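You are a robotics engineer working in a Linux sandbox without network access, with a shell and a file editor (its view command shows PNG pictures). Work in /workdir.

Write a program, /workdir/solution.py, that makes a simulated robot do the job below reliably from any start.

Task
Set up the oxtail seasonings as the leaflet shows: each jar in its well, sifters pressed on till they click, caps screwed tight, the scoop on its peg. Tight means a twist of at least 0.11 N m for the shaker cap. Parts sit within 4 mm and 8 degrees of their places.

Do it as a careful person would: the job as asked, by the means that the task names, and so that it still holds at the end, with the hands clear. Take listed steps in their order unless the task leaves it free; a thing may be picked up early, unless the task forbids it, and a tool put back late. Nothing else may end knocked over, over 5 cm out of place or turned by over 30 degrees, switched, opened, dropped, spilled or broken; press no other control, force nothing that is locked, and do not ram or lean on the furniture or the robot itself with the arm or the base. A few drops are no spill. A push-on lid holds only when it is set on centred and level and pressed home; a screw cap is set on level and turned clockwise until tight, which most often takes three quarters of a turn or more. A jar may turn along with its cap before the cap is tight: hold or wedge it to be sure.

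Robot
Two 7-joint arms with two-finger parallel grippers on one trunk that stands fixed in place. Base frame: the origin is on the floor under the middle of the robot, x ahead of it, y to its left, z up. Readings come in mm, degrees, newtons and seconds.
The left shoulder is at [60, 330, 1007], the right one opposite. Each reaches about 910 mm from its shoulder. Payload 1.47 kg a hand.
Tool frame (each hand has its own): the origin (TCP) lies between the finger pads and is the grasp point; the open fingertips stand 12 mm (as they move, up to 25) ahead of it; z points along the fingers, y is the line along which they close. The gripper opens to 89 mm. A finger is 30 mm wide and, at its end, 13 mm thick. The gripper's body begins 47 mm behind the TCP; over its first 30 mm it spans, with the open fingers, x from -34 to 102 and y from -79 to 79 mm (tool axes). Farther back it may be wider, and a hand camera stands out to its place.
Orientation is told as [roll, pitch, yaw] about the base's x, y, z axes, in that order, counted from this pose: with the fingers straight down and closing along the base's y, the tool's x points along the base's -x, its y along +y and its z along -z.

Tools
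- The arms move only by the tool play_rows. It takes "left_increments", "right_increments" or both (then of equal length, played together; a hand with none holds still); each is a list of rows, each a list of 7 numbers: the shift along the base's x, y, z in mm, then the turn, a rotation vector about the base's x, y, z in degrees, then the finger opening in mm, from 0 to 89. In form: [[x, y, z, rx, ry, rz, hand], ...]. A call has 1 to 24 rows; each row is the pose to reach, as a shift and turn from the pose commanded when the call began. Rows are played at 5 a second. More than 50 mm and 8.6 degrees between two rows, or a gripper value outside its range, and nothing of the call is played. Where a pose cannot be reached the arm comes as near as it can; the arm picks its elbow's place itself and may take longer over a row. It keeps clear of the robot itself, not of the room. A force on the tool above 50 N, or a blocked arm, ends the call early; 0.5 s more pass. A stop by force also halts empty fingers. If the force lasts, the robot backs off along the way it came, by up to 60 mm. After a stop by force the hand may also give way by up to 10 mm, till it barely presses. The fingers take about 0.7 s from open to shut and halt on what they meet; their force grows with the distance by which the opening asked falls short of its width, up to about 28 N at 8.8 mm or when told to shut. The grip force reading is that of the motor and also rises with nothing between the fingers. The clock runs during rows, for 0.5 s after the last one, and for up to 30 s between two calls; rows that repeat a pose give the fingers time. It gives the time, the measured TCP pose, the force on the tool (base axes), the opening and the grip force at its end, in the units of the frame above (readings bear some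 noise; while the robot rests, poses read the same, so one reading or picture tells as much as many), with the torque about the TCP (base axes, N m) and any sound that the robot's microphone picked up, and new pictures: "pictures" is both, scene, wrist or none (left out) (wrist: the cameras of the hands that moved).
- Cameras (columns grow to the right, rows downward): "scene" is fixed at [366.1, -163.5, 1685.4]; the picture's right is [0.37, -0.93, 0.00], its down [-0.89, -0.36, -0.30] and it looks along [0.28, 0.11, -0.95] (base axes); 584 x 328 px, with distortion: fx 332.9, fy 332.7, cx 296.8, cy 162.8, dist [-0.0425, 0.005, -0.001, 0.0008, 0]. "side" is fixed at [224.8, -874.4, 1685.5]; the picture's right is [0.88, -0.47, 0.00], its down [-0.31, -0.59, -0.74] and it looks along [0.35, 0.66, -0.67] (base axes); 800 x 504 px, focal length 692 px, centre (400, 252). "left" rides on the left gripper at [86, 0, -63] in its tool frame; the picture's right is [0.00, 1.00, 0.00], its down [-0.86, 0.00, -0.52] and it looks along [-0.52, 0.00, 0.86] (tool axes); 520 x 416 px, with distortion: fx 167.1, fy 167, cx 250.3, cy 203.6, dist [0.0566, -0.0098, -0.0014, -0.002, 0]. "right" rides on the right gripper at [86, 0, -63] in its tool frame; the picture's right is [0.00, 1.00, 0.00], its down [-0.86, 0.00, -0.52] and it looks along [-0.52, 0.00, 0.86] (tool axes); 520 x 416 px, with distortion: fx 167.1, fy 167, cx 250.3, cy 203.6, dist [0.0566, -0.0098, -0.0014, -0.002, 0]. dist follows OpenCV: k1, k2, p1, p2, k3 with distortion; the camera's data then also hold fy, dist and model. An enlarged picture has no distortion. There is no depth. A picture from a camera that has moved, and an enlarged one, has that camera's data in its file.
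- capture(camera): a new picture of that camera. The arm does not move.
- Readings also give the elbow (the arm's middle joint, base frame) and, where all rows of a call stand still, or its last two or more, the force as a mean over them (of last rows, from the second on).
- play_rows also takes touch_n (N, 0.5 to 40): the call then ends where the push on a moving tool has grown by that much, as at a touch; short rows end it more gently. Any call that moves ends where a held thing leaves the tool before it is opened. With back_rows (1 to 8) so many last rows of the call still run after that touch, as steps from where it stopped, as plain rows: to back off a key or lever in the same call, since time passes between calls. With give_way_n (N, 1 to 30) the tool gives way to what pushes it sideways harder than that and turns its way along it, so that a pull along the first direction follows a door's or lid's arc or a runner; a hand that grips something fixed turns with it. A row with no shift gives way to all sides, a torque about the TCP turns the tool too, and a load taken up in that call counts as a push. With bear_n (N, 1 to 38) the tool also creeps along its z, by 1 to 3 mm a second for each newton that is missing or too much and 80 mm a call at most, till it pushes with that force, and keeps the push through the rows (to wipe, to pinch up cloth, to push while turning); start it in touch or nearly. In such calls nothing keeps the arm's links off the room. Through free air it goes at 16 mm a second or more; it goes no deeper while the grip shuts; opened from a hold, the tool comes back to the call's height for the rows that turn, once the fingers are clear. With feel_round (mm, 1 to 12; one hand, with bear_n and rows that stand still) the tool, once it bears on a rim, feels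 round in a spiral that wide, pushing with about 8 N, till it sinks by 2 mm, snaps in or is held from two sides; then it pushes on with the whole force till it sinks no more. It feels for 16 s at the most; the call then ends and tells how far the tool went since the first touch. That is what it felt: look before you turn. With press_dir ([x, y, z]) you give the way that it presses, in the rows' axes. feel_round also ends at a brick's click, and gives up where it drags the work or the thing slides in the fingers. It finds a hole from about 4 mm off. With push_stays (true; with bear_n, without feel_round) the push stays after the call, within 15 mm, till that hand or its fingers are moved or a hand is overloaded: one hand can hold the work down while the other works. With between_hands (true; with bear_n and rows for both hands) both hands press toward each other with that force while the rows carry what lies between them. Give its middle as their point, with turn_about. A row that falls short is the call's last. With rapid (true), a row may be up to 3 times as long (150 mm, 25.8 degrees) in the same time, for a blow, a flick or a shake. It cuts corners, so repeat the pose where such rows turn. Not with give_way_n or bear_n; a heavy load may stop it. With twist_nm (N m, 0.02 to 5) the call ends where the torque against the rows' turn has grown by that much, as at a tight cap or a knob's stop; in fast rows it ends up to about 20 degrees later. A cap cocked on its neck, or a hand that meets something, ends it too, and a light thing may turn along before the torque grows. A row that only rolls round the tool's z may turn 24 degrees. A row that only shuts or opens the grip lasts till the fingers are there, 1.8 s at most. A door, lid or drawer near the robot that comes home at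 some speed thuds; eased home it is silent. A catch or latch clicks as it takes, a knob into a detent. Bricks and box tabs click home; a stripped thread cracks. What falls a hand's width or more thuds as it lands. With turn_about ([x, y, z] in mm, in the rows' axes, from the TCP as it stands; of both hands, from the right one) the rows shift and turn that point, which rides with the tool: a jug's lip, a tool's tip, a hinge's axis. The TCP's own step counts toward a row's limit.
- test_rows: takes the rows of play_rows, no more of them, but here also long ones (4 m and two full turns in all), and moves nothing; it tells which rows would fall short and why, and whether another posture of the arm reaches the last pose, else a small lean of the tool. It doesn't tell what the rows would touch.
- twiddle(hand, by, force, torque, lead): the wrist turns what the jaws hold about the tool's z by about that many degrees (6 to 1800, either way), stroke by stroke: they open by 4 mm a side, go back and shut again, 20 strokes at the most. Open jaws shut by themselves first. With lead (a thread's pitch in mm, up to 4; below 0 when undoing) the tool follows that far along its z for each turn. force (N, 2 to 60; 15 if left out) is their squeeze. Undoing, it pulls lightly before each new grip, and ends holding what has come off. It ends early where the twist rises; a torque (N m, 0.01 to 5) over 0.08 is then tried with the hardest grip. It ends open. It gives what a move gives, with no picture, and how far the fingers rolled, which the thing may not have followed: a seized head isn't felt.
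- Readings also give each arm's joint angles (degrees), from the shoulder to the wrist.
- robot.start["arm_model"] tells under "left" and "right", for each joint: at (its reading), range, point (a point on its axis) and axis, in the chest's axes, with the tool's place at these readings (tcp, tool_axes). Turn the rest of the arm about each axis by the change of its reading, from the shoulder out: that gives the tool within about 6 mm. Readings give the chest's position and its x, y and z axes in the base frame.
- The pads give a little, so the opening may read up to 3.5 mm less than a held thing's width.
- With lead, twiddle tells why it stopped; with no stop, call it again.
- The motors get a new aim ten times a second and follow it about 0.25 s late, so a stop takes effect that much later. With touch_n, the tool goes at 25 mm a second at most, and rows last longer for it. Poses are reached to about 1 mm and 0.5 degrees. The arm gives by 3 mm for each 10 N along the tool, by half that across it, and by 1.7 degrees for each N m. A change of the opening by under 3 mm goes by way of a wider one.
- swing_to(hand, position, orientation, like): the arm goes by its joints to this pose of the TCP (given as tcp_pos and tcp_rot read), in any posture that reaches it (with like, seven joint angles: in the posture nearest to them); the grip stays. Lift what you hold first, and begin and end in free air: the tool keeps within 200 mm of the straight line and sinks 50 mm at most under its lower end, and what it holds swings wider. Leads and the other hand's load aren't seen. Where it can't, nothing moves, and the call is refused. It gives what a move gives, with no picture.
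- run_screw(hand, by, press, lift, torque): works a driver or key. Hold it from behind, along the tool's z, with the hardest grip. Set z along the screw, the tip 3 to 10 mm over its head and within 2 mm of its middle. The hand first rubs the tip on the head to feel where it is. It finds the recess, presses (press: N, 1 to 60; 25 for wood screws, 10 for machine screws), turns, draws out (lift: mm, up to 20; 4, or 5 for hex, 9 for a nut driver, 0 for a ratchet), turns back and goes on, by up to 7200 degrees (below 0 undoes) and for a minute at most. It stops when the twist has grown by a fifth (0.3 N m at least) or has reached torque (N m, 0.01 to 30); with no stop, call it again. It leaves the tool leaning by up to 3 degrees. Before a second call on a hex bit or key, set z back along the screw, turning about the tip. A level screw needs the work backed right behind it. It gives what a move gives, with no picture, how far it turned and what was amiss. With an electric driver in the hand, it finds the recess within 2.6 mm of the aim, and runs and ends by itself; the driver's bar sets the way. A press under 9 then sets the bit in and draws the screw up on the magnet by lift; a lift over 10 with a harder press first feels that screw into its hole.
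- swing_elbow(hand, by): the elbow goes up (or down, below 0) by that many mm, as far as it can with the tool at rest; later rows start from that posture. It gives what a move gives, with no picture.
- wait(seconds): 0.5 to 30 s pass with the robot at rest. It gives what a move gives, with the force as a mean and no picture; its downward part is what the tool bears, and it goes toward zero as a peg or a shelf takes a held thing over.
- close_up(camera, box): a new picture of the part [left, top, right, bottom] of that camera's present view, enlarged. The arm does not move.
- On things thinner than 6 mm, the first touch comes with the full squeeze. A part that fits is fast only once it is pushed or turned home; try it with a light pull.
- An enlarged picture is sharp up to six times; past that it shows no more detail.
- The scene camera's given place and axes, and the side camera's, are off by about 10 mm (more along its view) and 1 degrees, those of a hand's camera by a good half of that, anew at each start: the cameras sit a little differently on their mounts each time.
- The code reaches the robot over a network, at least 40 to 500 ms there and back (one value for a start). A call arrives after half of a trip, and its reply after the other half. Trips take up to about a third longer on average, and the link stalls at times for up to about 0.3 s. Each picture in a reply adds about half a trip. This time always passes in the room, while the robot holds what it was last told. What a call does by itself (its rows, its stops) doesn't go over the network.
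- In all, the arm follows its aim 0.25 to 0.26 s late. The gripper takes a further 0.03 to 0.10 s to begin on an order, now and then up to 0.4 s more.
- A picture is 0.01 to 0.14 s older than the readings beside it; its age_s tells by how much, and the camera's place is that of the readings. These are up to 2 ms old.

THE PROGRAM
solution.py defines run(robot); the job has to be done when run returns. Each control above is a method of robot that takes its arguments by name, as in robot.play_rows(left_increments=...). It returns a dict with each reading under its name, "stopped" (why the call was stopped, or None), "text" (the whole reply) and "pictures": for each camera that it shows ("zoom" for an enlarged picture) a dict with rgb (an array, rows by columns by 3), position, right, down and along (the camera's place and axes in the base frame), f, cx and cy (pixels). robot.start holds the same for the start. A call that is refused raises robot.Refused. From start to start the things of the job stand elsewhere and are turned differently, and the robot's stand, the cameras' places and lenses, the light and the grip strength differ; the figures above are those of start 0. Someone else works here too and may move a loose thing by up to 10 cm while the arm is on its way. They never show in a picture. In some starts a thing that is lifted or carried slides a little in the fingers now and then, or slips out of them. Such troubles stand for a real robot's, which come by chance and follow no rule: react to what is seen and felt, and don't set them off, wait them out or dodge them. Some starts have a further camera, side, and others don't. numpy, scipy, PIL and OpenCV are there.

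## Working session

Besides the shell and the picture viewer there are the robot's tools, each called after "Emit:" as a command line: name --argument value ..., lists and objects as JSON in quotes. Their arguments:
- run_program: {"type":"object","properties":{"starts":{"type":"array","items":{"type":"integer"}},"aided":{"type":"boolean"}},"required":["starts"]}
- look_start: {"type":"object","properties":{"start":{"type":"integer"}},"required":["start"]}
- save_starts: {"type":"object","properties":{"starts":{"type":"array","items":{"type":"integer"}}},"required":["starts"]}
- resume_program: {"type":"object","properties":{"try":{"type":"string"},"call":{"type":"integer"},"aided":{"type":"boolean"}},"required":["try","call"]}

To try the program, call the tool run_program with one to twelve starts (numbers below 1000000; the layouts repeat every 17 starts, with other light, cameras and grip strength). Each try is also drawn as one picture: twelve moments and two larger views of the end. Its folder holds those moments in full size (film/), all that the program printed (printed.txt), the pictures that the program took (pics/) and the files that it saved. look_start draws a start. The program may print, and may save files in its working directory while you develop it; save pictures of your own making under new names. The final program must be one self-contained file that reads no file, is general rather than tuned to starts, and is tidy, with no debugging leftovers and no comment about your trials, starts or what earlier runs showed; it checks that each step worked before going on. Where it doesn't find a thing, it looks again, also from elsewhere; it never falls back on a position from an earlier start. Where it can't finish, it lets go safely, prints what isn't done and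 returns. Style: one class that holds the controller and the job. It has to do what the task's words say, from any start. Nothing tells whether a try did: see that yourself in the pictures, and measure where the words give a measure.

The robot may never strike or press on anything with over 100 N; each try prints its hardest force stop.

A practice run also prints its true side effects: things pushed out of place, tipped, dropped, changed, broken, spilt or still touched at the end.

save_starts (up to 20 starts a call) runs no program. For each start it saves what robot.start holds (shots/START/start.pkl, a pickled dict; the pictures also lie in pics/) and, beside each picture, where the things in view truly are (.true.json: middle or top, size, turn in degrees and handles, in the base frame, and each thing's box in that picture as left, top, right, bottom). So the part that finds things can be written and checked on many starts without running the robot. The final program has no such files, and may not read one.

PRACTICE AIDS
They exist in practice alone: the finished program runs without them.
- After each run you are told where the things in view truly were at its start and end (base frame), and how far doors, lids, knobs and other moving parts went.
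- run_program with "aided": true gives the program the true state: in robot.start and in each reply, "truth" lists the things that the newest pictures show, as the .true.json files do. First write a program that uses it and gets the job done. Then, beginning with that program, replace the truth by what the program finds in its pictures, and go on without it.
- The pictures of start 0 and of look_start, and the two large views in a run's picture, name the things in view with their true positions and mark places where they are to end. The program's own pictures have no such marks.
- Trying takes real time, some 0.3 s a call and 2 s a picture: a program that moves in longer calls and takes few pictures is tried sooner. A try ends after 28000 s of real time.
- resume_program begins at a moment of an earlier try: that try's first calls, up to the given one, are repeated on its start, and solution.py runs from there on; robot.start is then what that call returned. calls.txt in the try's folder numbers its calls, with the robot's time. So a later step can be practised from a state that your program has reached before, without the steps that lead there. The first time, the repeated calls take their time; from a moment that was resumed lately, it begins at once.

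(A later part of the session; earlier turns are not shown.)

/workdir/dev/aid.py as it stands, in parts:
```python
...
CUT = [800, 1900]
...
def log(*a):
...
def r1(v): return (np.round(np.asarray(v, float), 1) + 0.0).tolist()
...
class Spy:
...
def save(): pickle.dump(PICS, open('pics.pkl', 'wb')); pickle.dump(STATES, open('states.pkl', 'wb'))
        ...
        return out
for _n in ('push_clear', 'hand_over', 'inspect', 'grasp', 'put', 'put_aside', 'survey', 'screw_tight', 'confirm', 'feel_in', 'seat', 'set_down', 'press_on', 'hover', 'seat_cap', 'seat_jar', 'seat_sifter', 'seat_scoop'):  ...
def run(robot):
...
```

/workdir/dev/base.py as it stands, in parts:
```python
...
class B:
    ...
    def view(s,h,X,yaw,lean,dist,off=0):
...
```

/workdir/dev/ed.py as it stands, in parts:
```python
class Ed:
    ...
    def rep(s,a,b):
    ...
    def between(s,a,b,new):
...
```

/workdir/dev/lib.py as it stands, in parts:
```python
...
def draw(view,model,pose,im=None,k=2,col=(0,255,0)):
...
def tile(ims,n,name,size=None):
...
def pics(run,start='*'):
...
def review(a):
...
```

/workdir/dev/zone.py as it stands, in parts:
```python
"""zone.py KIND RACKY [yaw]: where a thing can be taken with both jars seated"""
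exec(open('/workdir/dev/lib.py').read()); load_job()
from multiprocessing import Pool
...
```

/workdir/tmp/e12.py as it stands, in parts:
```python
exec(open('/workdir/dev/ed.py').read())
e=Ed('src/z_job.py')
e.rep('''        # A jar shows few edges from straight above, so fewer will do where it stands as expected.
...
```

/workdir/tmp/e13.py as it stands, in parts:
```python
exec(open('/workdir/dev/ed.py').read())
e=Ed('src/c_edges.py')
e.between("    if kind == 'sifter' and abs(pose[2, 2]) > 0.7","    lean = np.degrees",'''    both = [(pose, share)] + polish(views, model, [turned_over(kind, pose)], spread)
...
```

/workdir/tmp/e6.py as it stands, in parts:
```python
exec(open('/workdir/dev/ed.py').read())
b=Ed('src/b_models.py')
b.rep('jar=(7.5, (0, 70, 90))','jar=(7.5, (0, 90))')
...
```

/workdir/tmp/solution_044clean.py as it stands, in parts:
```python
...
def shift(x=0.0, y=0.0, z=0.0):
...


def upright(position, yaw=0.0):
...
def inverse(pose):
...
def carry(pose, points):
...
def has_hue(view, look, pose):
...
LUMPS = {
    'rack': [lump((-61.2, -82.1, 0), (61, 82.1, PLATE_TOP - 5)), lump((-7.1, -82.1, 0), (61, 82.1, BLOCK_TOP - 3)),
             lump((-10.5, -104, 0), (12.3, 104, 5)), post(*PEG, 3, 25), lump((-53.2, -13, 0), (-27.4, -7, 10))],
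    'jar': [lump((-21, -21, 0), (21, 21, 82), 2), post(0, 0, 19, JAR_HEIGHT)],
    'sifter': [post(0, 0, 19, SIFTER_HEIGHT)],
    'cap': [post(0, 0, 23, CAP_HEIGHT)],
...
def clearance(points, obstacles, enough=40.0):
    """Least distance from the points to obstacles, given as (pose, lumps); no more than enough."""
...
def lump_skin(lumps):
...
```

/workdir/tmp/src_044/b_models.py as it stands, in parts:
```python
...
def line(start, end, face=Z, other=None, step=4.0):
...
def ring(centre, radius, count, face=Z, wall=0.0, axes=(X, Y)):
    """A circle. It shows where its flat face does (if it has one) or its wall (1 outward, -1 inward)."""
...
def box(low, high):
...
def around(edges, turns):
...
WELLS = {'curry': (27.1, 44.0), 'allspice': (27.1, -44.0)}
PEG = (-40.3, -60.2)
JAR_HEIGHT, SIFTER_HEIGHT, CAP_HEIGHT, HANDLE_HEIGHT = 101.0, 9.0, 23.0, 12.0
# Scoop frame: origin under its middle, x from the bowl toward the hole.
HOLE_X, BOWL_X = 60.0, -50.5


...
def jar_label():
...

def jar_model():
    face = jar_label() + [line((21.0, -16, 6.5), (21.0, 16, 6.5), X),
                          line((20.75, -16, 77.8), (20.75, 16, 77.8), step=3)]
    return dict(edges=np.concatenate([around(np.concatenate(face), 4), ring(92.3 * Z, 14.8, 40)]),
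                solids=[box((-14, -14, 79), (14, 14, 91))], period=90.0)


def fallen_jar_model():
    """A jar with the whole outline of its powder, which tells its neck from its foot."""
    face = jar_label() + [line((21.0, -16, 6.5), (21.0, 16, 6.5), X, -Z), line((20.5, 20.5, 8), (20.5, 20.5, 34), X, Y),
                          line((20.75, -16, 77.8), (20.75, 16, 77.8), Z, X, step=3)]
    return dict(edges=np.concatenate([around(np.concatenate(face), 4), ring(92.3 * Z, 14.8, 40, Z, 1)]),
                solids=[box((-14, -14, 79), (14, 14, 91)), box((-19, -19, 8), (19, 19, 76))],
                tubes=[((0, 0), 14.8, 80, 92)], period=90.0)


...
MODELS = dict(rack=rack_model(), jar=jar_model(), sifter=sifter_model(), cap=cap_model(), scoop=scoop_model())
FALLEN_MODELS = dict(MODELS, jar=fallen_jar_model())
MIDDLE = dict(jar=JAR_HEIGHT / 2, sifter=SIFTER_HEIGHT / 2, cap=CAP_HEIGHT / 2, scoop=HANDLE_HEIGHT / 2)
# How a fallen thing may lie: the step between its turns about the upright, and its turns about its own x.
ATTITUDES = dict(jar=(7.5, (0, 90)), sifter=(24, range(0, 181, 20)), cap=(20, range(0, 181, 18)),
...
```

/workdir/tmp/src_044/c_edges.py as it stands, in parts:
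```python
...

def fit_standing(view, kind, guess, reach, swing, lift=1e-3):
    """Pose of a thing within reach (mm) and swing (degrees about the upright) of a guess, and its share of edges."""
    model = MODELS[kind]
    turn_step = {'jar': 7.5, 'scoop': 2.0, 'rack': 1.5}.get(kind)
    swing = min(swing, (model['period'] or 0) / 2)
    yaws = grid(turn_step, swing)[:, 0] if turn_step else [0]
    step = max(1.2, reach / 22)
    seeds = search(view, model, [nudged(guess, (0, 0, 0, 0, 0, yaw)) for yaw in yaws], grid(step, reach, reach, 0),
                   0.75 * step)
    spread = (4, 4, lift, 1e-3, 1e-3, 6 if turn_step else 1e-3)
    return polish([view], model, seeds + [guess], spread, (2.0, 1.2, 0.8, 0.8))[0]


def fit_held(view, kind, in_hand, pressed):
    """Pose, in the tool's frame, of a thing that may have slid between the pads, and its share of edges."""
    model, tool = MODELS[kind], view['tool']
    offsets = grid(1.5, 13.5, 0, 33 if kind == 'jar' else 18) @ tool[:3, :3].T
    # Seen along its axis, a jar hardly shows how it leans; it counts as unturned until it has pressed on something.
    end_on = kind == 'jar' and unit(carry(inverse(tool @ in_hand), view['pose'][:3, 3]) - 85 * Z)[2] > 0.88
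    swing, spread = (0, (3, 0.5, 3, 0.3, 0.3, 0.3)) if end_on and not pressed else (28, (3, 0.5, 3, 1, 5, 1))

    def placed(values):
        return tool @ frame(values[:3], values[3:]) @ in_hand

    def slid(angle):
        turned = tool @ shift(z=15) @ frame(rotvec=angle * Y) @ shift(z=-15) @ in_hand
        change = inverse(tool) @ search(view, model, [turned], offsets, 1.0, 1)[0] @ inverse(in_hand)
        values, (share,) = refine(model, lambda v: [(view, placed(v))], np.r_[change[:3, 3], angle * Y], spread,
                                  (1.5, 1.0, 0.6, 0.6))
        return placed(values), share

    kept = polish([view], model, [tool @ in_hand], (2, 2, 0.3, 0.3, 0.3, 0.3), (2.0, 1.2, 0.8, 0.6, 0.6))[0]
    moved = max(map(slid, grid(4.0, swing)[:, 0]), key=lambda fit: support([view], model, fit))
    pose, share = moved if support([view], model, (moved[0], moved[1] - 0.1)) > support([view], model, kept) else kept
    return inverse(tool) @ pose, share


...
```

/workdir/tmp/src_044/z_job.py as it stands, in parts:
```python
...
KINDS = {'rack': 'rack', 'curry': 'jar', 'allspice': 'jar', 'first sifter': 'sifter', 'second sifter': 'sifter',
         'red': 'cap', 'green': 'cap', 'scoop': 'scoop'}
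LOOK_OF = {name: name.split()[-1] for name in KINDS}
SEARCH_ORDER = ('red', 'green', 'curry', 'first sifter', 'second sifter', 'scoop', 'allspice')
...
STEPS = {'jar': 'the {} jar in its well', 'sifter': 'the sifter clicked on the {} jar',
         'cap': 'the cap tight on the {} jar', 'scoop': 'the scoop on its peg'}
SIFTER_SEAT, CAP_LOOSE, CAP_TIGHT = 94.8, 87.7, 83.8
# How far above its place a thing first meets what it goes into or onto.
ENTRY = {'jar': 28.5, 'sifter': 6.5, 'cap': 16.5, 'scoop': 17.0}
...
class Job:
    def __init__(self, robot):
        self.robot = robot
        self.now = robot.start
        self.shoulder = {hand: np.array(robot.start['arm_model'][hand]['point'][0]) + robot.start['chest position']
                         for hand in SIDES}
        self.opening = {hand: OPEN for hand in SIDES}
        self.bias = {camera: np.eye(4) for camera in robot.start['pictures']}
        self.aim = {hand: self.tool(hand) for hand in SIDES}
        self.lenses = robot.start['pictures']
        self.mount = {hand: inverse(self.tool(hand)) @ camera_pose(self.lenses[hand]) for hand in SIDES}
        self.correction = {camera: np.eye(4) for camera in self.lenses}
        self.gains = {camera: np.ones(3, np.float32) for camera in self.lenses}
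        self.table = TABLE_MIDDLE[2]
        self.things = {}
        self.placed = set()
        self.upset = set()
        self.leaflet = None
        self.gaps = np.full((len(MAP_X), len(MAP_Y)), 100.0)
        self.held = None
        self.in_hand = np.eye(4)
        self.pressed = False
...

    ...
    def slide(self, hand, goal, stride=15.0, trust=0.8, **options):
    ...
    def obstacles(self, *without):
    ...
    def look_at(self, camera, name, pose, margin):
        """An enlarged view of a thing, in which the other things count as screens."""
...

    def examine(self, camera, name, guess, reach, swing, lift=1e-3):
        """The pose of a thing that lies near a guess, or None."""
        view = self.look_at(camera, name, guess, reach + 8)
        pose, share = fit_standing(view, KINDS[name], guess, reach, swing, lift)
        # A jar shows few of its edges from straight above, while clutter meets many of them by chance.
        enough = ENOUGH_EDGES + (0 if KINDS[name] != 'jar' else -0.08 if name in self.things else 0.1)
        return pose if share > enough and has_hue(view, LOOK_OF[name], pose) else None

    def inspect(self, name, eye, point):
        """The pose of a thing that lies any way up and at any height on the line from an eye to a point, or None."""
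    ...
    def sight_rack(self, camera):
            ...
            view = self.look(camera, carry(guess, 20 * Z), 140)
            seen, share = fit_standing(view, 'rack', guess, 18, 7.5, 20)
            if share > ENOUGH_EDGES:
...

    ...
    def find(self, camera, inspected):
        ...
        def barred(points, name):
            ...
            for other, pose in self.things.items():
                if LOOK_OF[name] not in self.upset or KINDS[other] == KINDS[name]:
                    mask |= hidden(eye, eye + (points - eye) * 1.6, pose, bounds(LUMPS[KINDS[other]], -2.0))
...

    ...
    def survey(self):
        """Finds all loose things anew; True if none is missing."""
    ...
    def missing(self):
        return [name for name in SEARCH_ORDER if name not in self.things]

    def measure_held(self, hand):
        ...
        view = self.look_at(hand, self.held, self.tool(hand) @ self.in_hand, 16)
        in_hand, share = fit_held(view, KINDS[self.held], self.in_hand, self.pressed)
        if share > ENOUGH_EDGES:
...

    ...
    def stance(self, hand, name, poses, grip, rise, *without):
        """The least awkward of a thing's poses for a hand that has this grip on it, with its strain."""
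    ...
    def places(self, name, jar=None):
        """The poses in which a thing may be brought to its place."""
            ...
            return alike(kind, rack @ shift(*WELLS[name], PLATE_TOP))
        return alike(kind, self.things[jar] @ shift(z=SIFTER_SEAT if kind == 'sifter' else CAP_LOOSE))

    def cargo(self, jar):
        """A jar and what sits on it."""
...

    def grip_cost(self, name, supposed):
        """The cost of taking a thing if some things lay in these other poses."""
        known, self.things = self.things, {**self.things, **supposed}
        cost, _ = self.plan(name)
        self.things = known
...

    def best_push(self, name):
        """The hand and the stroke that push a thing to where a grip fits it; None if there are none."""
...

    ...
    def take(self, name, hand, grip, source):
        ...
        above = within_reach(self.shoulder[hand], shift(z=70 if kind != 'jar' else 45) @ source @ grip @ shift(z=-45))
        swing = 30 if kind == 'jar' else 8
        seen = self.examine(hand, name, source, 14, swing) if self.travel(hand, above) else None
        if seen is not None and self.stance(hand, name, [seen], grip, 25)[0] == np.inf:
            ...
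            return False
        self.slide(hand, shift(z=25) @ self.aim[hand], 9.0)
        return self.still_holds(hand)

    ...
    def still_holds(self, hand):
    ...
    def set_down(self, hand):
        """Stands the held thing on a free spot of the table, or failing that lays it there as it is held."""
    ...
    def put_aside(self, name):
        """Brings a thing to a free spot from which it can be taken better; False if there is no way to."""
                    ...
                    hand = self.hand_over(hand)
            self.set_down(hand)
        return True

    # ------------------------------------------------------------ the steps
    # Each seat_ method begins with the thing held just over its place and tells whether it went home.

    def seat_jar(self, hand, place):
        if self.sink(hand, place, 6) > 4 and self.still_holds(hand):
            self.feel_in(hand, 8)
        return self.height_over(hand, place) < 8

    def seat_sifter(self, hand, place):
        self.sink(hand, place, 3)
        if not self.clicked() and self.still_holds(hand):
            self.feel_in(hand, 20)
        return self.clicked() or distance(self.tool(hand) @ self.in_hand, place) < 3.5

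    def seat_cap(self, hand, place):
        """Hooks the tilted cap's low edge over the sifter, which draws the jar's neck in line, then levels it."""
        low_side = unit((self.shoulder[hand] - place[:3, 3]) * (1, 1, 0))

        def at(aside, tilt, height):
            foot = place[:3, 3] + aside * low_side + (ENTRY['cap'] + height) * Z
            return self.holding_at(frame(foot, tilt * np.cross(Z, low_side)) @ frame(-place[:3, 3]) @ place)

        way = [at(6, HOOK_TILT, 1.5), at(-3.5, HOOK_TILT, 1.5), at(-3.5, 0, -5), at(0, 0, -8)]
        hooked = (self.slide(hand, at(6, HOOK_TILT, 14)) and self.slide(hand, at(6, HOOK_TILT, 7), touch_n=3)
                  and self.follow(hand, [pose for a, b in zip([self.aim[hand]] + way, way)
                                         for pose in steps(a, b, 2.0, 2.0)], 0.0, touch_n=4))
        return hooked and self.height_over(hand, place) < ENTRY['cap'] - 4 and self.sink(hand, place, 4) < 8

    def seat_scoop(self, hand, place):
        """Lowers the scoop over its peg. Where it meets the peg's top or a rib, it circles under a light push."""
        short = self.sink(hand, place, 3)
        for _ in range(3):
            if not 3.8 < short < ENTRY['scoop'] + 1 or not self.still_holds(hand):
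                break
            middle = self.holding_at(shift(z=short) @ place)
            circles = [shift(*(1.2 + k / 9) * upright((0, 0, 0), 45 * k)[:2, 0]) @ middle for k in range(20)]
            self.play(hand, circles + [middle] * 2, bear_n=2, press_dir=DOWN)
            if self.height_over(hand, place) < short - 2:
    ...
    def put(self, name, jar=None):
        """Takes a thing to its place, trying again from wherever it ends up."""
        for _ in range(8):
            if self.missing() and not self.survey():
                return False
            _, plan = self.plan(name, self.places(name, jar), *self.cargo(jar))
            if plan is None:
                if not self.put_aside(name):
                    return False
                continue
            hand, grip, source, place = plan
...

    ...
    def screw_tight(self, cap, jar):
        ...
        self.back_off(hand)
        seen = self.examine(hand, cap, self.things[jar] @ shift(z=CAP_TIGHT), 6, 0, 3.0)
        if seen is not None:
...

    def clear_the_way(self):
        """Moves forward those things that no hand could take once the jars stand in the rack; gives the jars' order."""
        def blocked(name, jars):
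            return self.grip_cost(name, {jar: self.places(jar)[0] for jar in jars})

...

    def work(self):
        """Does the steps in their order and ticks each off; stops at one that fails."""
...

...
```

```bash
cd /workdir && cat > tmp/e20.py <<'EOF'
import sys; sys.path.insert(0,'/workdir/dev')
from ed import Ed
m=Ed('src/b_models.py')
m.rep("""JAR_HEIGHT, SIFTER_HEIGHT, CAP_HEIGHT, HANDLE_HEIGHT = 101.0, 9.0, 23.0, 12.0
""","""JAR_HEIGHT, SIFTER_HEIGHT, CAP_HEIGHT, HANDLE_HEIGHT = 101.0, 9.0, 23.0, 12.0
# How far above a jar's foot its sifter sits once clicked, its cap once tight, and its cap before it is turned.
SEATS, CAP_LOOSE = {'sifter': 94.8, 'cap': 83.8}, 87.7
""")
m.between("def jar_model():","def fallen_jar_model",'''def jar_sides():
    return around(np.concatenate(jar_label() + [line((21.0, -16, 6.5), (21.0, 16, 6.5), X),
                                                line((20.75, -16, 77.8), (20.75, 16, 77.8), step=3)]), 4)


def jar_model():
    return dict(edges=np.concatenate([jar_sides(), ring(92.3 * Z, 14.8, 40)]),
                solids=[box((-14, -14, 79), (14, 14, 91))], period=90.0)


def topped_jar_model(top, seat):
    """A jar whose mouth is hidden by a sifter or a cap, given by its model."""
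    (centre, radius, low, high), = top['tubes']
    return dict(edges=np.concatenate([jar_sides(), top['edges'] + np.outer((seat, 0, 0, 0), Z)]),
                solids=[box((-0.7 * radius, -0.7 * radius, 79), (0.7 * radius, 0.7 * radius, seat + high))],
                tubes=[(centre, radius, seat + low, seat + high)], period=90.0)


''')
m.rep("""FALLEN_MODELS = dict(MODELS, jar=fallen_jar_model())
""","""FALLEN_MODELS = dict(MODELS, jar=fallen_jar_model())
TOPPED_JARS = {kind: topped_jar_model(MODELS[kind], seat) for kind, seat in SEATS.items()}
""")
c=Ed('src/c_edges.py')
c.rep("def fit_standing(view, kind, guess,","def fit_standing(view, kind, model, guess,")
c.rep('''and its share of edges."""
    model = MODELS[kind]
    turn_step''','''and its share of edges."""
    turn_step''')
c.rep("def fit_held(view, kind, in_hand, pressed):","def fit_held(view, kind, model, in_hand, pressed):")
c.rep("    model, tool = MODELS[kind], view['tool']\n","    tool = view['tool']\n")
j=Ed('src/z_job.py')
j.rep("SIFTER_SEAT, CAP_LOOSE, CAP_TIGHT = 94.8, 87.7, 83.8\n","")
j.rep("shift(z=SIFTER_SEAT if","shift(z=SEATS[kind] if")
j.rep("shift(z=CAP_TIGHT)","shift(z=SEATS['cap'])")
j.rep("""        self.upset = set()
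""","""        self.upset = set()
        self.riders = {}
""")
j.rep('''    def examine(self, camera, name, guess, reach, swing, lift=1e-3):''','''    def appearance(self, name):
        """A thing's wire model, the look of its top and how far that is raised; a jar may have riders on it."""
        for kind in ('cap', 'sifter'):
            for rider in self.riders.get(name, ()):
                if KINDS[rider] == kind:
                    return TOPPED_JARS[kind], LOOK_OF[rider], SEATS[kind]
        return MODELS[KINDS[name]], LOOK_OF[name], 0.0

    def examine(self, camera, name, guess, reach, swing, lift=1e-3):''')
j.rep("""        view = self.look_at(camera, name, guess, reach + 8)
        pose, share = fit_standing(view, KINDS[name], guess, reach, swing, lift)
""","""        view, (model, look, rise) = self.look_at(camera, name, guess, reach + 8), self.appearance(name)
        pose, share = fit_standing(view, KINDS[name], model, guess, reach, swing, lift)
""")
j.rep("has_hue(view, LOOK_OF[name], pose) else None\n\n    def inspect","has_hue(view, look, pose @ shift(z=rise)) else None\n\n    def inspect")
j.rep("fit_standing(view, 'rack', guess,","fit_standing(view, 'rack', MODELS['rack'], guess,")
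j.rep("if LOOK_OF[name] not in self.upset or KINDS[other] == KINDS[name]:","if LOOK_OF[name] not in self.upset or KINDS[other] == KINDS[name] or other in self.riders:")
j.rep('''        return [name for name in SEARCH_ORDER if name not in self.things]
''','''        return [name for name in SEARCH_ORDER if name not in itertools.chain(self.things, *self.riders.values())]

    def all_found(self):
        return not self.missing() or self.survey()
''')
j.rep("fit_held(view, KINDS[self.held], self.in_hand, self.pressed)","fit_held(view, KINDS[self.held], self.appearance(self.held)[0], self.in_hand, self.pressed)")
j.rep('''    def grip_cost(self, name, supposed):
        """The cost of taking a thing if some things lay in these other poses."""
        known, self.things = self.things, {**self.things, **supposed}
''','''    def grip_cost(self, name, supposed, *without):
        """The cost of taking a thing if some things lay in these other poses and some were gone."""
        known = self.things
        self.things = {other: pose for other, pose in {**known, **supposed}.items() if other not in without}
''')
j.rep('''    def best_push(self, name):''','''    def cost_beside(self, name, jars):
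        """The cost of taking a thing once these jars stand in their wells."""
        return self.grip_cost(name, {jar: self.places(jar)[0] for jar in jars})

    def best_push(self, name):''')
j.rep("        swing = 30 if kind == 'jar' else 8\n","        swing = 30 if kind == 'jar' and name not in self.placed else 8\n")
j.rep("        self.slide(hand, shift(z=25) @ self.aim[hand], 9.0)\n        return self.still_holds(hand)",
      "        self.slide(hand, shift(z=25 + ENTRY[kind] * (name in self.placed)) @ self.aim[hand], 9.0)\n        return self.still_holds(hand)")
j.rep('''            self.set_down(hand)
        return True

''','''            self.set_down(hand)
        return True

    def bring_forward(self, name):
        """Moves a thing if the jars would be in its way once they stand in the rack; False if something got lost."""
        for _ in range(3):
            if self.cost_beside(name, WELLS) < self.cost_beside(name, ()) + 12 or not self.put_aside(name):
                break
            if not self.all_found():
                return False
        return True

    def dig_out(self, name):
        """Brings forward a thing that lies behind the jars. Those in its way leave their wells for that while."""
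        seated = {jar: self.cargo(jar) for jar in WELLS if jar in self.placed and jar not in self.riders}
        options = [(self.grip_cost(name, {}, *gone) + 20 * len(gone), jars)
                   for count in (1, 2) for jars in itertools.combinations(seated, count)
                   for gone in [[part for jar in jars for part in seated[jar]]]]
        cost, jars = min(options, default=(np.inf, ()))
        if cost == np.inf:
            return False
        for jar in jars:
            self.riders[jar] = set(seated[jar]) - {jar}
            self.placed -= self.riders[jar]
            self.things = {other: pose for other, pose in self.things.items() if other not in self.riders[jar]}
            self.undone.insert(0, STEPS['jar'].format(jar))
            if not (self.put_aside(jar) and self.all_found()):
                return False
        if not self.bring_forward(name):
            return False
        for jar in jars:
            if not self.put(jar):
                return False
            self.undone.remove(STEPS['jar'].format(jar))
            for rider in self.riders.pop(jar):
                self.things[rider] = self.things[jar] @ shift(z=SEATS[KINDS[rider]])
                self.placed.add(rider)
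        return True

''')
j.rep('''            if self.missing() and not self.survey():
                return False
            _, plan''','''            if not self.all_found():
                return False
            _, plan''')
j.rep('''                if not self.put_aside(name):
                    return False
                continue''','''                if not (self.put_aside(name) or self.dig_out(name)):
                    return False
                continue''')
j.between('''        def blocked(name, jars):''','''    def work(self):''','''        if not all(self.bring_forward(name) for name in SEARCH_ORDER if name not in WELLS):
            return list(WELLS)
        return min(itertools.permutations(WELLS),
                   key=lambda jars: self.cost_beside(jars[0], ()) + self.cost_beside(jars[1], jars[:1]))

''')
EOF
python3 tmp/e20.py && sed -i "s/for _n in ('push_clear',/for _n in ('dig_out', 'push_clear',/" dev/aid.py && cat > dev/dig.py <<'EOF'


import random
class Dig(Aid):
    """Practice only: a part is left, or put, behind the rack before the jars go in."""
    forced = None
    def free_place(self, hand, *a):
        if self.forced is None: return super().free_place(hand, *a)
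        for _ in range(60):
            r = self.things['rack']
            pose0 = r @ shift(random.uniform(98, 135), random.uniform(-60, 60))
            poses = [pose0 @ upright((0, 0, 0), yaw) for yaw in range(0, 360, 10)]
            poses = [p for p in poses if clearance(carry(p, lump_skin(LUMPS[KINDS[self.held]])), self.obstacles()) > 10]
            if poses:
                strain, pose = self.stance(hand, self.held, poses, inverse(self.in_hand), 25)
                if strain < np.inf: log('FORCED', self.held, r1(pose[:3, 3])); return pose
        return super().free_place(hand, *a)
    def clear_the_way(self):
        random.seed(int(self.robot.start['left_tcp_pos'][1] * 10))
        loose = [n for n in SEARCH_ORDER if n not in WELLS]
        if all(self.cost_beside(n, WELLS) < np.inf for n in loose):
            self.forced = random.choice(('red', 'green', 'green', 'second sifter'))
            self.put_aside(self.forced); self.forced = None; self.all_found()
        log('BLOCKED', [n for n in loose if self.cost_beside(n, WELLS) == np.inf])
        return min(itertools.permutations(WELLS), key=lambda jars: self.cost_beside(jars[0], ()) + self.cost_beside(jars[1], jars[:1]))
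def run(robot):
    try: Dig(Spy(robot)).run()
    finally: save()
CUT[:] = 700, 1800
EOF
dev/build.sh dev/aid.py dev/dig.py && cat src/*.py | awk 'length>120'
```

```text
(no output)
```

Emit:
run_program --starts '[194,184,185,186]' --aided true

```text
start 194: the program crashed; ended at 1816 s after 701 calls; force stops 0; side effects: none; picture: runs/046_start194/film.png
truly, at the start (base frame, mm): square curry jar middle [563.0, 152.0, 790.0], turned -49.0 degrees; square allspice jar middle [738.0, 171.0, 790.0], turned -103.0 degrees; measuring scoop middle [825.0, -59.0, 749.0], turned -76.0 degrees; sifter middle [584.0, 5.0, 744.0], turned 84.0 degrees; shaker cap middle [627.0, -218.0, 751.0], turned 83.0 degrees; sifter middle [680.0, -396.0, 744.0], turned -34.0 degrees; shaker cap middle [733.0, -213.0, 751.0], turned 173.0 degrees
truly, at the end (base frame, mm): square curry jar middle [559.0, -40.0, 790.0], turned 90.0 degrees; square allspice jar middle [721.0, -84.0, 798.0], turned -92.0 degrees; measuring scoop middle [581.0, 101.0, 749.0], turned -120.0 degrees; sifter middle [721.0, -84.0, 847.0], turned 69.0 degrees; shaker cap middle [559.0, -40.0, 835.0], turned 82.0 degrees; sifter middle [559.0, -40.0, 839.0], turned 171.0 degrees; shaker cap middle [721.0, -84.0, 843.0], turned 107.0 degrees; leaflet middle [995.0, -59.0, 873.0], turned -91.0 degrees; pepper sauce pot middle [595.0, 590.0, 756.0], turned -90.0 degrees
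un"](Robot())
  File "solution.py", line 2063, in run
    try: Dig(Spy(robot)).run()
         ~~~~~~~~~~~~~~~~~~~^^
  File "solution.py", line 1915, in run
    self.work()
    ~~~~~~~~~^^
  File "solution.py", line 1910, in work
    if self.put('scoop'):
       ~~~~~~~~^^^^^^^^^
  File "solution.py", line 1991, in method
    out = getattr(super(Aid, self), name)(*a, **k)
  File "solution.py", line 1796, in put
    if not (self.put_aside(name) or self.dig_out(name)):
                                    ~~~~~~~~~~~~^^^^^^
  File "solution.py", line 1991, in method
    out = getattr(super(Aid, self), name)(*a, **k)
  File "solution.py", line 1715, in dig_out
    if not self.put(jar):
           ~~~~~~~~^^^^^
  File "solution.py", line 1991, in method
    out = getattr(super(Aid, self), name)(*a, **k)
  File "solution.py", line 1792, in put
    if not self.all_found():
           ~~~~~~~~~~~~~~^^
  File "solution.py", line 1354, in all_found
    return not self.missing() or self.survey()
                                 ~~~~~~~~~~~^^
  File "solution.py", line 1991, in method
    out = getattr(super(Aid, self), name)(*a, **k)
  File "solution.py", line 1335, in survey
    for hand in self.overlook(self.things['rack'][:3, 3]) if self.missing() else ():
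                ^^^^^^^^^^^^^^^^^^^^^^^^^^^^^^^^^^^^^^^^^^^^^^^^^^^^^^^^^^^^^^^^^^^
  File "solution.py", line 1255, in overlook
    self.travel(hand, self.lookout(hand, middle + side * aside * Y, 160, -22, 260))
    ~~~~~~~~~~~^^^^^^^^^^^^^^^^^^^^^^^^^^^^^^^^^^^^^^^^^^^^^^^^^^^^^^^^^^^^^^^^^^^^
  File "solution.py", line 1101, in travel
    return path is not None and self.follow(hand, path) and self.arrived(hand, goal)
                                ~~~~~~~~~~~^^^^^^^^^^^^
  File "solution.py", line 1011, in follow
    if not self.play(hand, part + part[-1:] * (2 * last), trust * last, **options):
           ~~~~~~~~~^^^^^^^^^^^^^^^^^^^^^^^^^^^^^^^^^^^^^^^^^^^^^^^^^^^^^^^^^^^^^^
  File "solution.py", line 1997, in play
    ok = super().play(hand, poses, trust, **options)
  File "solution.py", line 1001, in play
    self.now = self.robot.play_rows(**self.rows(hand, poses), **options)
               ~~~~~~~~~~~~~~~~~~~~^^^^^^^^^^^^^^^^^^^^^^^^^^^^^^^^^^^^^
  File "solution.py", line 1958, in call
    if self.n > CUT[0] or out.get("time", 0) > CUT[1]: raise RuntimeError('practice cut off')
                                                       ^^^^^^^^^^^^^^^^^^^^^^^^^^^^^^^^^^^^^^
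RuntimeError: practice cut off

start 184: the program ran to its end; ended at 1128 s after 496 calls; force stops 0; side effects: none; picture: runs/046_start184/film.png
truly, at the start (base frame, mm): square curry jar middle [555.0, 190.0, 790.0], turned -158.0 degrees; square allspice jar middle [816.0, 335.0, 790.0], turned -133.0 degrees; measuring scoop middle [712.0, 238.0, 749.0], turned -171.0 degrees; sifter middle [569.0, 60.0, 744.0], turned 45.0 degrees; shaker cap middle [771.0, -247.0, 751.0], turned 107.0 degrees; sifter middle [829.0, -2.0, 744.0], turned -7.0 degrees; shaker cap middle [642.0, -114.0, 751.0], turned 32.0 degrees; pepper sauce pot middle [595.0, 690.0, 756.0], turned -90.0 degrees; large curried oxtail piece middle [586.0, -424.0, 761.0], turned 131.0 degrees
truly, at the end (base frame, mm): square curry jar middle [721.0, 104.0, 798.0], turned -92.0 degrees; square allspice jar middle [721.0, 17.0, 798.0], turned -91.0 degrees; measuring scoop middle [653.0, 60.0, 757.0], turned -89.0 degrees; sifter middle [721.0, 104.0, 847.0], turned 178.0 degrees; shaker cap middle [721.0, 104.0, 843.0], turned 0.0 degrees; sifter middle [721.0, 17.0, 847.0], turned -157.0 degrees; shaker cap middle [721.0, 17.0, 843.0], turned -107.0 degrees; small curried oxtail piece middle [583.0, -498.0, 761.0], turned -70.0 degrees; large curried oxtail piece middle [586.0, -424.0, 761.0], turned 131.0 degrees; large curried oxtail piece middle [587.0, -575.0, 761.0], turned 64.0 degrees; butcher tray middle [620.0, -500.0, 747.0], turned -90.0 degrees; large curried oxtail piece middle [654.0, -500.0, 761.0], turned -3.0 degrees
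All steps are done.

start 185: the program ran to its end; ended at 743 s after 339 calls; force stops 0; side effects: none; picture: runs/046_start185/film.png
truly, at the start (base frame, mm): square curry jar middle [573.0, 59.0, 790.0], turned 162.0 degrees; square allspice jar middle [632.0, 255.0, 790.0], turned 66.0 degrees; measuring scoop middle [790.0, 231.0, 749.0], turned 32.0 degrees; sifter middle [706.0, -94.0, 744.0], turned 178.0 degrees; shaker cap middle [565.0, -114.0, 751.0], turned 23.0 degrees; sifter middle [757.0, -187.0, 744.0], turned 22.0 degrees; shaker cap middle [679.0, -246.0, 751.0], turned 169.0 degrees; pepper sauce pot middle [595.0, 690.0, 756.0], turned -90.0 degrees; large curried oxtail piece middle [586.0, -424.0, 761.0], turned 131.0 degrees; large curried oxtail piece middle [654.0, -425.0, 761.0], turned -70.0 degrees; small curried oxtail piece middle [583.0, -498.0, 761.0], turned -70.0 degrees
truly, at the end (base frame, mm): square curry jar middle [721.0, 104.0, 798.0], turned -92.0 degrees; square allspice jar middle [721.0, 16.0, 798.0], turned 178.0 degrees; measuring scoop middle [654.0, 58.0, 757.0], turned -91.0 degrees; sifter middle [721.0, 104.0, 847.0], turned 131.0 degrees; shaker cap middle [721.0, 104.0, 843.0], turned -24.0 degrees; sifter middle [721.0, 16.0, 847.0], turned 110.0 degrees; shaker cap middle [721.0, 16.0, 843.0], turned -105.0 degrees; small curried oxtail piece middle [583.0, -498.0, 761.0], turned -70.0 degrees; large curried oxtail piece middle [586.0, -424.0, 761.0], turned 131.0 degrees; large curried oxtail piece middle [587.0, -575.0, 761.0], turned 64.0 degrees; butcher tray middle [620.0, -500.0, 747.0], turned -90.0 degrees; large curried oxtail piece middle [654.0, -500.0,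 761.0], turned -3.0 degrees; pepper sauce pot middle [595.0, 690.0, 756.0], turned -90.0 degrees
All steps are done.

start 186: the program ran to its end; ended at 631 s after 328 calls; force stops 0; side effects: none; picture: runs/046_start186/film.png
truly, at the start (base frame, mm): square curry jar middle [707.0, 247.0, 790.0], turned 66.0 degrees; square allspice jar middle [779.0, 141.0, 790.0], turned -66.0 degrees; measuring scoop middle [600.0, 112.0, 749.0], turned -130.0 degrees; sifter middle [790.0, -194.0, 744.0], turned -144.0 degrees; shaker cap middle [683.0, -270.0, 751.0], turned -173.0 degrees; sifter middle [559.0, -223.0, 744.0], turned -125.0 degrees; shaker cap middle [571.0, -135.0, 751.0], turned -114.0 degrees; large curried oxtail piece middle [587.0, -524.0, 761.0], turned 131.0 degrees
truly, at the end (base frame, mm): square curry jar middle [721.0, 5.0, 798.0], turned 179.0 degrees; square allspice jar middle [721.0, -84.0, 798.0], turned -1.0 degrees; measuring scoop middle [653.0, -40.0, 757.0], turned -89.0 degrees; sifter middle [721.0, 5.0, 847.0], turned -134.0 degrees; shaker cap middle [721.0, 5.0, 843.0], turned 97.0 degrees; sifter middle [721.0, -84.0, 847.0], turned -111.0 degrees; shaker cap middle [721.0, -84.0, 843.0], turned 154.0 degrees; large curried oxtail piece middle [587.0, -524.0, 761.0], turned 131.0 degrees; small curried oxtail piece middle [583.0, -598.0, 761.0], turned -70.0 degrees; pepper sauce pot middle [595.0, 590.0, 756.0], turned -90.0 degrees; large curried oxtail piece middle [587.0, -675.0, 761.0], turned 64.0 degrees; butcher tray middle [620.0, -600.0, 747.0], turned -90.0 degrees
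All steps are done.
```

```bash
cd /workdir; cat dev/l.sh dev/show.py; for s in 194 184 185 186; do echo == $s; grep -n "FORCED\|BLOCKED\|dig_out" runs/046_start$s/log.txt; done; awk '/dig_out/{f=1} f' runs/046_start194/log.txt | grep -v "^  \." | cut -c1-170 | head -60
```

```text
#!/bin/bash
# l.sh RUN START FROM_CALL LINES : compact log from a call on
f=$(ls -d /workdir/runs/$1_start$2 | tail -1)
sed -n "/[#@]$3\b/,\$p" $f/log.txt | head -$4 | sed -E "s/ j\[[^]]*\]//; s/ T\[[^]]*\]//; s/the force on the tool changed by as much/TOUCH/; s/\{'touch_n': ([0-9]+)\}/t\1/; s/\{'bear_n': ([0-9]+)[^}]*\}/bear\1/; s/\.0\b//g" | cut -c1-210
exec(open('/workdir/dev/lib.py').read())
A=pics(sys.argv[1],sys.argv[2]); ims=[]
for i in sys.argv[3].split(','):
    a=A[int(i)]; im=a['pic']['rgb'][:,:,::-1].copy()
    if 'fit' in a and len(sys.argv)<6:
        K={'curry':'jar','allspice':'jar','red':'cap','green':'cap','scoop':'scoop'}.get(a['name'],'sifter')
        im=draw(review(a),MODELS[K],a['fit'],k=1)
    ims.append(im)
tile(ims,min(3,len(ims)),'a',float(sys.argv[4]) if len(sys.argv)>4 else 0.8)
== 194
36:BLOCKED ['scoop']
279:>dig_out scoop @265
349:>dig_out scoop @328
== 184
32:BLOCKED ['first sifter']
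271:>dig_out first sifter @263
== 185
57:BLOCKED []
== 186
69:BLOCKED []
>dig_out scoop @265
>put_aside curry @265
>take curry left [90.0,-25.0,-0.0] [0.0,0.0,68.0] @265
  p52 examine left curry 0.68 moved [0.9,-1.1,0.0] off[-0.3,0.6,-0.3] yaw4 tilt0/0 
  p53 examine left curry 0.50 moved [0.0,-0.2,0.0] off[-0.4,0.4,-0.3] yaw3 tilt0/0 
>grasp curry left [0,0,68] [721,4,747] @274
>set_down left @279
>hover left [560,-40,740] 6.0 @279
  ! 549s #281 l n11  at[684.2,0.0,890.8] a[90,-25,-5] e[124.2,40.3,54.5,5.0] F[-7.6,5.0,15.2] T[0.0,0.2,0.13] w4.8 j[7,43,23] the held thing left the tool; the comman
  ! 550s #282 l n5  at[684.3,-2.8,906.1] a[91,-25,-4] e[0.1,-2.8,-24.7,0.4] F[0.2,0.5,1.7] T[0.06,0.0,-0.01] w0.0 j[7,43,23] the held thing left the tool; the comman
<hover False
>survey @282
  p55 examine scene scoop 0.80 moved [1.1,0.1,0.0] off[1.1,2.1,-0.3] yaw0 tilt0/0 
>inspect curry . . @287
  p58 fallen jar 0.43 [646.4,-523.9,752.8] tilt 97 off[-74.4,-439.9,-45.1] yaw3 tilt97/0
>inspect curry . . @296
  p61 fallen jar 0.69 [701.4,5.1,798.8] tilt 61 off[0.5,0.1,-0.3] yaw0 tilt61/61
>put_aside scoop @308
>push_clear scoop @308
<push_clear False
<put_aside False
>put curry @308
>take curry left [-180.0,-36.0,-0.0] [0.0,0.0,68.0] @308
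  p62 examine left curry 0.78 moved [-0.2,0.2,0.0] off[0.3,0.3,-0.3] yaw-0 tilt61/61 
  p63 examine left curry 0.78 moved [-0.1,0.1,0.0] off[0.3,0.4,-0.3] yaw-0 tilt61/61 
>grasp curry left [0,0,68] [745,6,775] @313
>seat left [721,5,747] @318
>hover left [721,5,747] 32.5 @318
  p64 held True 0.91 [1.5,0.3,0.1] 0 prior off[-0.5,-1.0,0.7] yaw-1 tilt0/0 now off[-0.2,0.2,0.0] yaw-0 tilt0/0
>seat_jar left [721,5,747] @324
  ! 688s #325 l n12 {'touch_n': 6} at[720.7,2.7,817.1] a[-90,25,0] e[-0.2,-0.9,7.6,0.2] F[-0.6,0.3,-0.1] T[0.02,0.0,0.02] w46.0 j[18,60,4] the force on the tool changed b
>confirm left curry [721,5,747] @327
  p65 examine left curry 0.75 moved [-1.1,-1.6,0.0] off[0.0,-0.9,-0.3] yaw0 tilt0/0 
>put_aside scoop @328
>push_clear scoop @328
<push_clear False
<put_aside False
>dig_out scoop @328
>put_aside curry @328
>take curry left [90.0,-25.0,0.0] [0.0,0.0,68.0] @328
  p66 examine left curry 0.65 moved [0.2,0.9,0.0] off[0.3,0.0,-0.3] yaw-1 tilt0/0 
  p67 examine left curry 0.42 moved [-0.1,0.1,0.0] off[0.2,0.1,-0.3] yaw-1 tilt0/0 
>grasp curry left [0,0,68] [720,4,747] @334
>set_down left @339
>hover left [560,-40,740] 6.0 @339
  p68 held True 0.79 [0.7,0.3,-1.0] 0 prior off[0.8,0.5,-1.4] yaw-0 tilt0/1 now off[0.3,0.3,-0.1] yaw0 tilt0/1
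  ! 749s #346 l n6 {'touch_n': 3} at[559.8,-38.6,808.4] a[90,-25,0] e[-0.8,0.3,7.7,0.2] F[0.2,0.1,0.1] T[0.02,0.03,-0.03] w46.0 j[-2,40,37] the force on the tool changed 
>confirm left curry [560,-40,740] @348
  p69 examine left curry 0.58 moved [-0.5,0.9,0.0] off[0.5,0.9,0.0] yaw2 tilt0/0 
>put_aside scoop @349
>take scoop left [128.0,-40.0,-0.0] [-58.6,-3.6,31.2] @349
  p70 examine left scoop 0.89 moved [-1.4,-0.6,0.0] off[-0.3,1.5,-0.3] yaw0 tilt0/0 
  p71 examine left scoop 0.85 moved [0.1,0.0,0.0] off[-0.1,1.5,-0.3] yaw0 tilt0/0 
>grasp scoop left [-59,-4,31] [825,-58,740] @354
>set_down left @359
>hover left [580,100,740] 6.0 @359
  p72 held True 0.85 [1.5,1.0,0.5] 1 prior off[1.8,2.7,-0.8] yaw1 tilt0/0 now off[0.7,1.3,-0.2] yaw0 tilt0/0
  ! 796s #367 l n6 {'touch_n': 3} at[608.0,154.3,770.3] a[85,-40,0] e[1.3,0.6,8.2,0.1] F[-0.1,-0.1,0.4] T[0.0,0.03,0.01] w35.8 j[-37,53,50] the force on the tool changed 
>confirm left scoop [580,100,740] @369
  p73 examine left scoop 0.89 moved [1.5,1.5,0.0] off[0.5,0.5,-0.3] yaw0 tilt0/0 
```

```bash
cd /workdir && dev/l.sh 046 194 274 12; echo; dev/l.sh 046 194 334 12;  echo; dev/l.sh 046 194 369 60 | grep -v "^  \." | head -30; echo; awk '/dig_out/{f=1} f' runs/046_start184/log.txt | grep -v "^  \." | cut -c1-170 | head -36
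```

```text
>grasp curry left [0,0,68] [721,4,747] @274
  . 531s #275 l n5 t4 at[720.6,12.6,833.4] a[92,-25,0] e[0.3,-0.3,-0.2,0.2] F[0.1,-0.2,0.1] w62.3 
  . 533s #276 l n4 t4 at[721,6.7,819.2] a[92,-25,0] e[0.4,0.4,-0.3,0.2] F[0.3,0.2,0] w62.3 
  . 534s #277 l n3 t4 at[721,3.8,815.8] a[92,-25,0] e[0.4,-0.6,0.4,0.3] F[0.1,-0.2,0.1] w62.3 
  . 535s #278 l n3  at[721.1,3.8,816] a[92,-25,0] e[0.3,-0.4,0.4,0.3] F[0.2,0,0.2] w46.7 
  . 538s #279 l n8  at[720.6,4.8,869.2] a[92,-25,0] e[-0.2,0.6,0.1,0.2] F[-0.1,-0.1,-1.7] w45.8 
>set_down left @279
>hover left [560,-40,740] 6 @279
  ! 549s #281 l n11  at[684.2,0,890.8] a[90,-25,-5] e[124.2,40.3,54.5,5] F[-7.6,5,15.2] w4.8 the held thing left the tool; the comman
  ! 550s #282 l n5  at[684.3,-2.8,906.1] a[91,-25,-4] e[0.1,-2.8,-24.7,0.4] F[0.2,0.5,1.7] w0 the held thing left the tool; the comman
<hover False
>survey @282

>grasp curry left [0,0,68] [720,4,747] @334
  . 717s #335 l n5 t4 at[720.8,12.9,832.7] a[89,-25,0] e[0.5,0.3,-0.9,0.2] F[0,0,0] w61.5 
  . 719s #336 l n4 t4 at[720.5,5.1,820.8] a[89,-25,0] e[0.3,-0.9,1.3,0.2] F[-0.1,0,0.1] w61.5 
  . 720s #337 l n3 t4 at[719.9,4.5,815.6] a[89,-25,0] e[-0.3,0.4,0.2,0.2] F[0.4,-0.1,-0.1] w61.5 
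  . 722s #338 l n3  at[720.7,4.8,816.6] a[89,-25,0] e[0.6,0.5,1.1,0.3] F[1,0.5,1.2] w46 
  . 724s #339 l n8  at[721.1,4,869] a[89,-25,0] e[1,-0.3,0,0.3] F[0.2,0.2,-1.7] w46 
>set_down left @339
>hover left [560,-40,740] 6 @339
  . 741s #341 l n11  at[558.8,-38.4,836.9] a[90,-25,0] e[-1.2,0.6,0,0.2] F[0,0.1,-2] w46 
  p68 held True 0.79 [0.7,0.3,-1] 0 prior off[0.8,0.5,-1.4] yaw-0 tilt0/1 now off[0.3,0.3,-0.1] yaw0 tilt0/1
  . 745s #343 l n3 t3 at[559.9,-40.3,826.3] a[90,-24,0] e[-0.7,-1.4,0.6,0.6] F[0.3,0.4,-2] w46 
  . 746s #344 l n3 t3 at[561.2,-38.5,818.7] a[90,-25,0] e[0.6,0.4,0,0.2] F[0.2,-0.2,-1.8] w46 

>confirm left scoop [580,100,740] @369
  p73 examine left scoop 0.89 moved [1.5,1.5,0] off[0.5,0.5,-0.3] yaw0 tilt0/0 
>put curry @370
>take curry left [92,-25,-0] [0,0,68] @370
  p74 examine left curry 0.67 moved [-0.4,0.1,0] off[0.1,1,0] yaw14 tilt0/0 
  p75 examine left curry 0.62 moved [0.2,0.1,0] off[0.3,1.1,0] yaw18 tilt0/0 
>grasp curry left [0,0,68] [559,-39,740] @375
<grasp False
<take False
>survey @381
  p77 examine scene scoop 0.84 moved [-0.2,2.2,0] off[-2.2,0.2,-0.3] yaw0 tilt0/0 
>inspect curry . . @386
  p80 fallen jar 0.46 [651.3,-524,751.6] tilt 94 off[-69.9,-440,-46.3] yaw5 tilt94/0
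>inspect curry . . @395
  p83 fallen jar 0.10 [987.3,288.9,762.8] tilt 80 off[266.5,372.9,-35.3] yaw8 tilt80/0
>inspect curry . . @411
  p87 fallen jar 0.13 [743.1,284.3,766.9] tilt 132 off[22,368.2,-31] yaw-11 tilt132/0
>inspect curry . . @420
  p90 fallen jar 0.17 [912.6,329.2,776.3] tilt 131 off[191.4,413.2,-21.6] yaw-9 tilt131/0
>inspect curry . . @433
  p94 fallen jar 0.52 [728.4,1.2,766.6] tilt 89 off[7.4,85,-31.4] yaw-0 tilt89/0
>inspect curry . . @444
  ! swing right [-28.8,-33,-3.4,131.6,-1.7,81.5,-151.4] None

>dig_out first sifter @263
>put_aside allspice @263
>take allspice left [-179.0,-10.0,-0.0] [0.0,0.0,68.0] @263
  p70 examine left allspice 0.84 moved [0.1,0.1,0.0] off[-1.1,0.1,-0.9] yaw1 tilt0/0 
  p71 examine left allspice 0.88 moved [0.2,-0.1,0.0] off[-1.0,-0.1,-0.9] yaw1 tilt0/0 
>grasp allspice left [0,0,68] [721,17,747] @268
>set_down left @273
>hover left [560,60,739] 6.0 @273
  p72 held True 0.65 [-0.1,-0.4,-0.5] 0 prior off[1.7,1.7,-1.6] yaw-0 tilt0/1 now off[1.7,1.9,-1.1] yaw-0 tilt0/1
  ! 631s #280 l n6 {'touch_n': 3} at[560.2,58.8,807.1] a[90,-10,1] e[0.1,-0.3,7.5,0.3] F[0.2,0.0,-1.0] T[0.01,-0.01,0.02] w46.1 j[-5,33,34] the force on the tool changed 
>confirm left allspice [560,60,739] @282
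  p73 examine left allspice 0.90 moved [-0.6,0.5,0.0] off[-0.6,1.5,-0.6] yaw1 tilt0/0 
>put_aside first sifter @283
>take first sifter right [-165.0,-40.0,0.0] [6.4,0.0,29.4] @283
  p74 examine right first sifter 1.00 moved [-1.1,0.0,0.0] off[-0.2,0.6,-0.5] yaw0 tilt0/0 
  p75 examine right first sifter 1.00 moved [0.1,-0.2,0.0] off[0.0,0.4,-0.5] yaw0 tilt0/0 
>grasp first sifter right [6,0,29] [829,-2,739] @291
>set_down right @296
>hover right [560,-40,739] 6.0 @296
  p76 held True 0.94 [0.0,0.2,-0.6] 0 prior off[0.2,0.4,-0.6] yaw0 tilt0/0 now off[0.6,0.2,-0.1] yaw0 tilt0/0
  ! 689s #303 r n6 {'touch_n': 3} at[563.4,-45.4,768.2] a[-60,-40,0] e[0.5,0.2,7.3,0.1] F[-0.8,0.2,0.6] T[-0.01,0.0,-0.04] w37.8 j[-33,75,68] the force on the tool change
>confirm right first sifter [560,-40,739] @305
  p77 examine right first sifter 1.00 moved [-0.1,0.2,0.0] off[-0.1,1.2,-0.5] yaw0 tilt0/0 
>put allspice @306
>take allspice left [91.0,-10.0,0.0] [0.0,0.0,68.0] @306
  ! swing right [-30.8,-33.3,-1.8,131.8,-1.0,81.2,-152.2] None
  p78 examine left allspice 0.85 moved [0.0,-0.3,0.0] off[-0.6,1.2,-0.6] yaw1 tilt0/0 
  p79 examine left allspice 0.94 moved [-0.2,0.1,0.0] off[-0.8,1.3,-0.6] yaw1 tilt0/0 
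>grasp allspice left [0,0,68] [559,60,739] @315
>seat left [721,17,747] @320
>hover left [721,17,747] 32.5 @320
  p80 held True 0.61 [1.5,-0.5,-0.8] 1 prior off[-1.0,1.7,-0.7] yaw-0 tilt0/0 now off[0.0,1.8,0.3] yaw-0 tilt0/0
>seat_jar left [721,17,747] @326
  ! 738s #327 l n12 {'touch_n': 6} at[720.5,16.4,815.2] a[-180,-10,0] e[-0.2,-0.5,8.4,0.5] F[-1.6,-0.7,0.2] T[-0.02,0.0,-0.06] w45.9 j[23,58,7] the force on the tool chan
>confirm left allspice [721,17,747] @329
  p81 examine left allspice 0.85 moved [-0.6,0.3,0.0] off[-1.1,0.1,-0.9] yaw1 tilt0/0 
```

```bash
cd /workdir && dev/l.sh 046 194 375 8; cat > tmp/e21.py <<'EOF'
exec(open('/workdir/dev/lib.py').read())
A=pics('046','194'); ims=[]
for i in (52,53,68,69,74,75):
    a=A[i]; ims.append(draw(review(a),TOPPED_JARS['cap'],a['fit'],k=1))
tile(ims,3,'a',0.7)
EOF
python3 tmp/e21.py
```

```text
>grasp curry left [0,0,68] [559,-39,740] @375
  . 810s #376 l n5 t4 at[557.9,-29.3,826.5] a[108,-25,0] e[1.2,1.5,0.6,0.4] F[0.1,0,-0.4] w62 
  . 812s #377 l n4 t4 at[558.3,-37.3,811] a[108,-25,0] e[-0.4,-0.2,-0.8,0.1] F[0,0.2,-0.1] w62 
  . 813s #378 l n3 t4 at[559.2,-38.7,807.7] a[108,-25,0] e[-0.1,0.2,0,0.1] F[-0.2,0,-0.2] w62 
  . 815s #379 l n3  at[559.2,-38.7,807.8] a[108,-25,0] e[0,0.1,0.1,0.1] F[0.1,0.2,0.2] w58 
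  . 817s #380 l n3  at[559.2,-38.7,807.8] a[108,-25,0] e[0,0.1,0.1,0.1] F[0.1,0.2,0.1] w62.2 
  . 818s #381 l n6  at[550.7,-15.6,861.4] a[108,-25,0] e[-0.6,-0.9,-0.7,0.1] F[0,0,0] w62.2 
<grasp False
```

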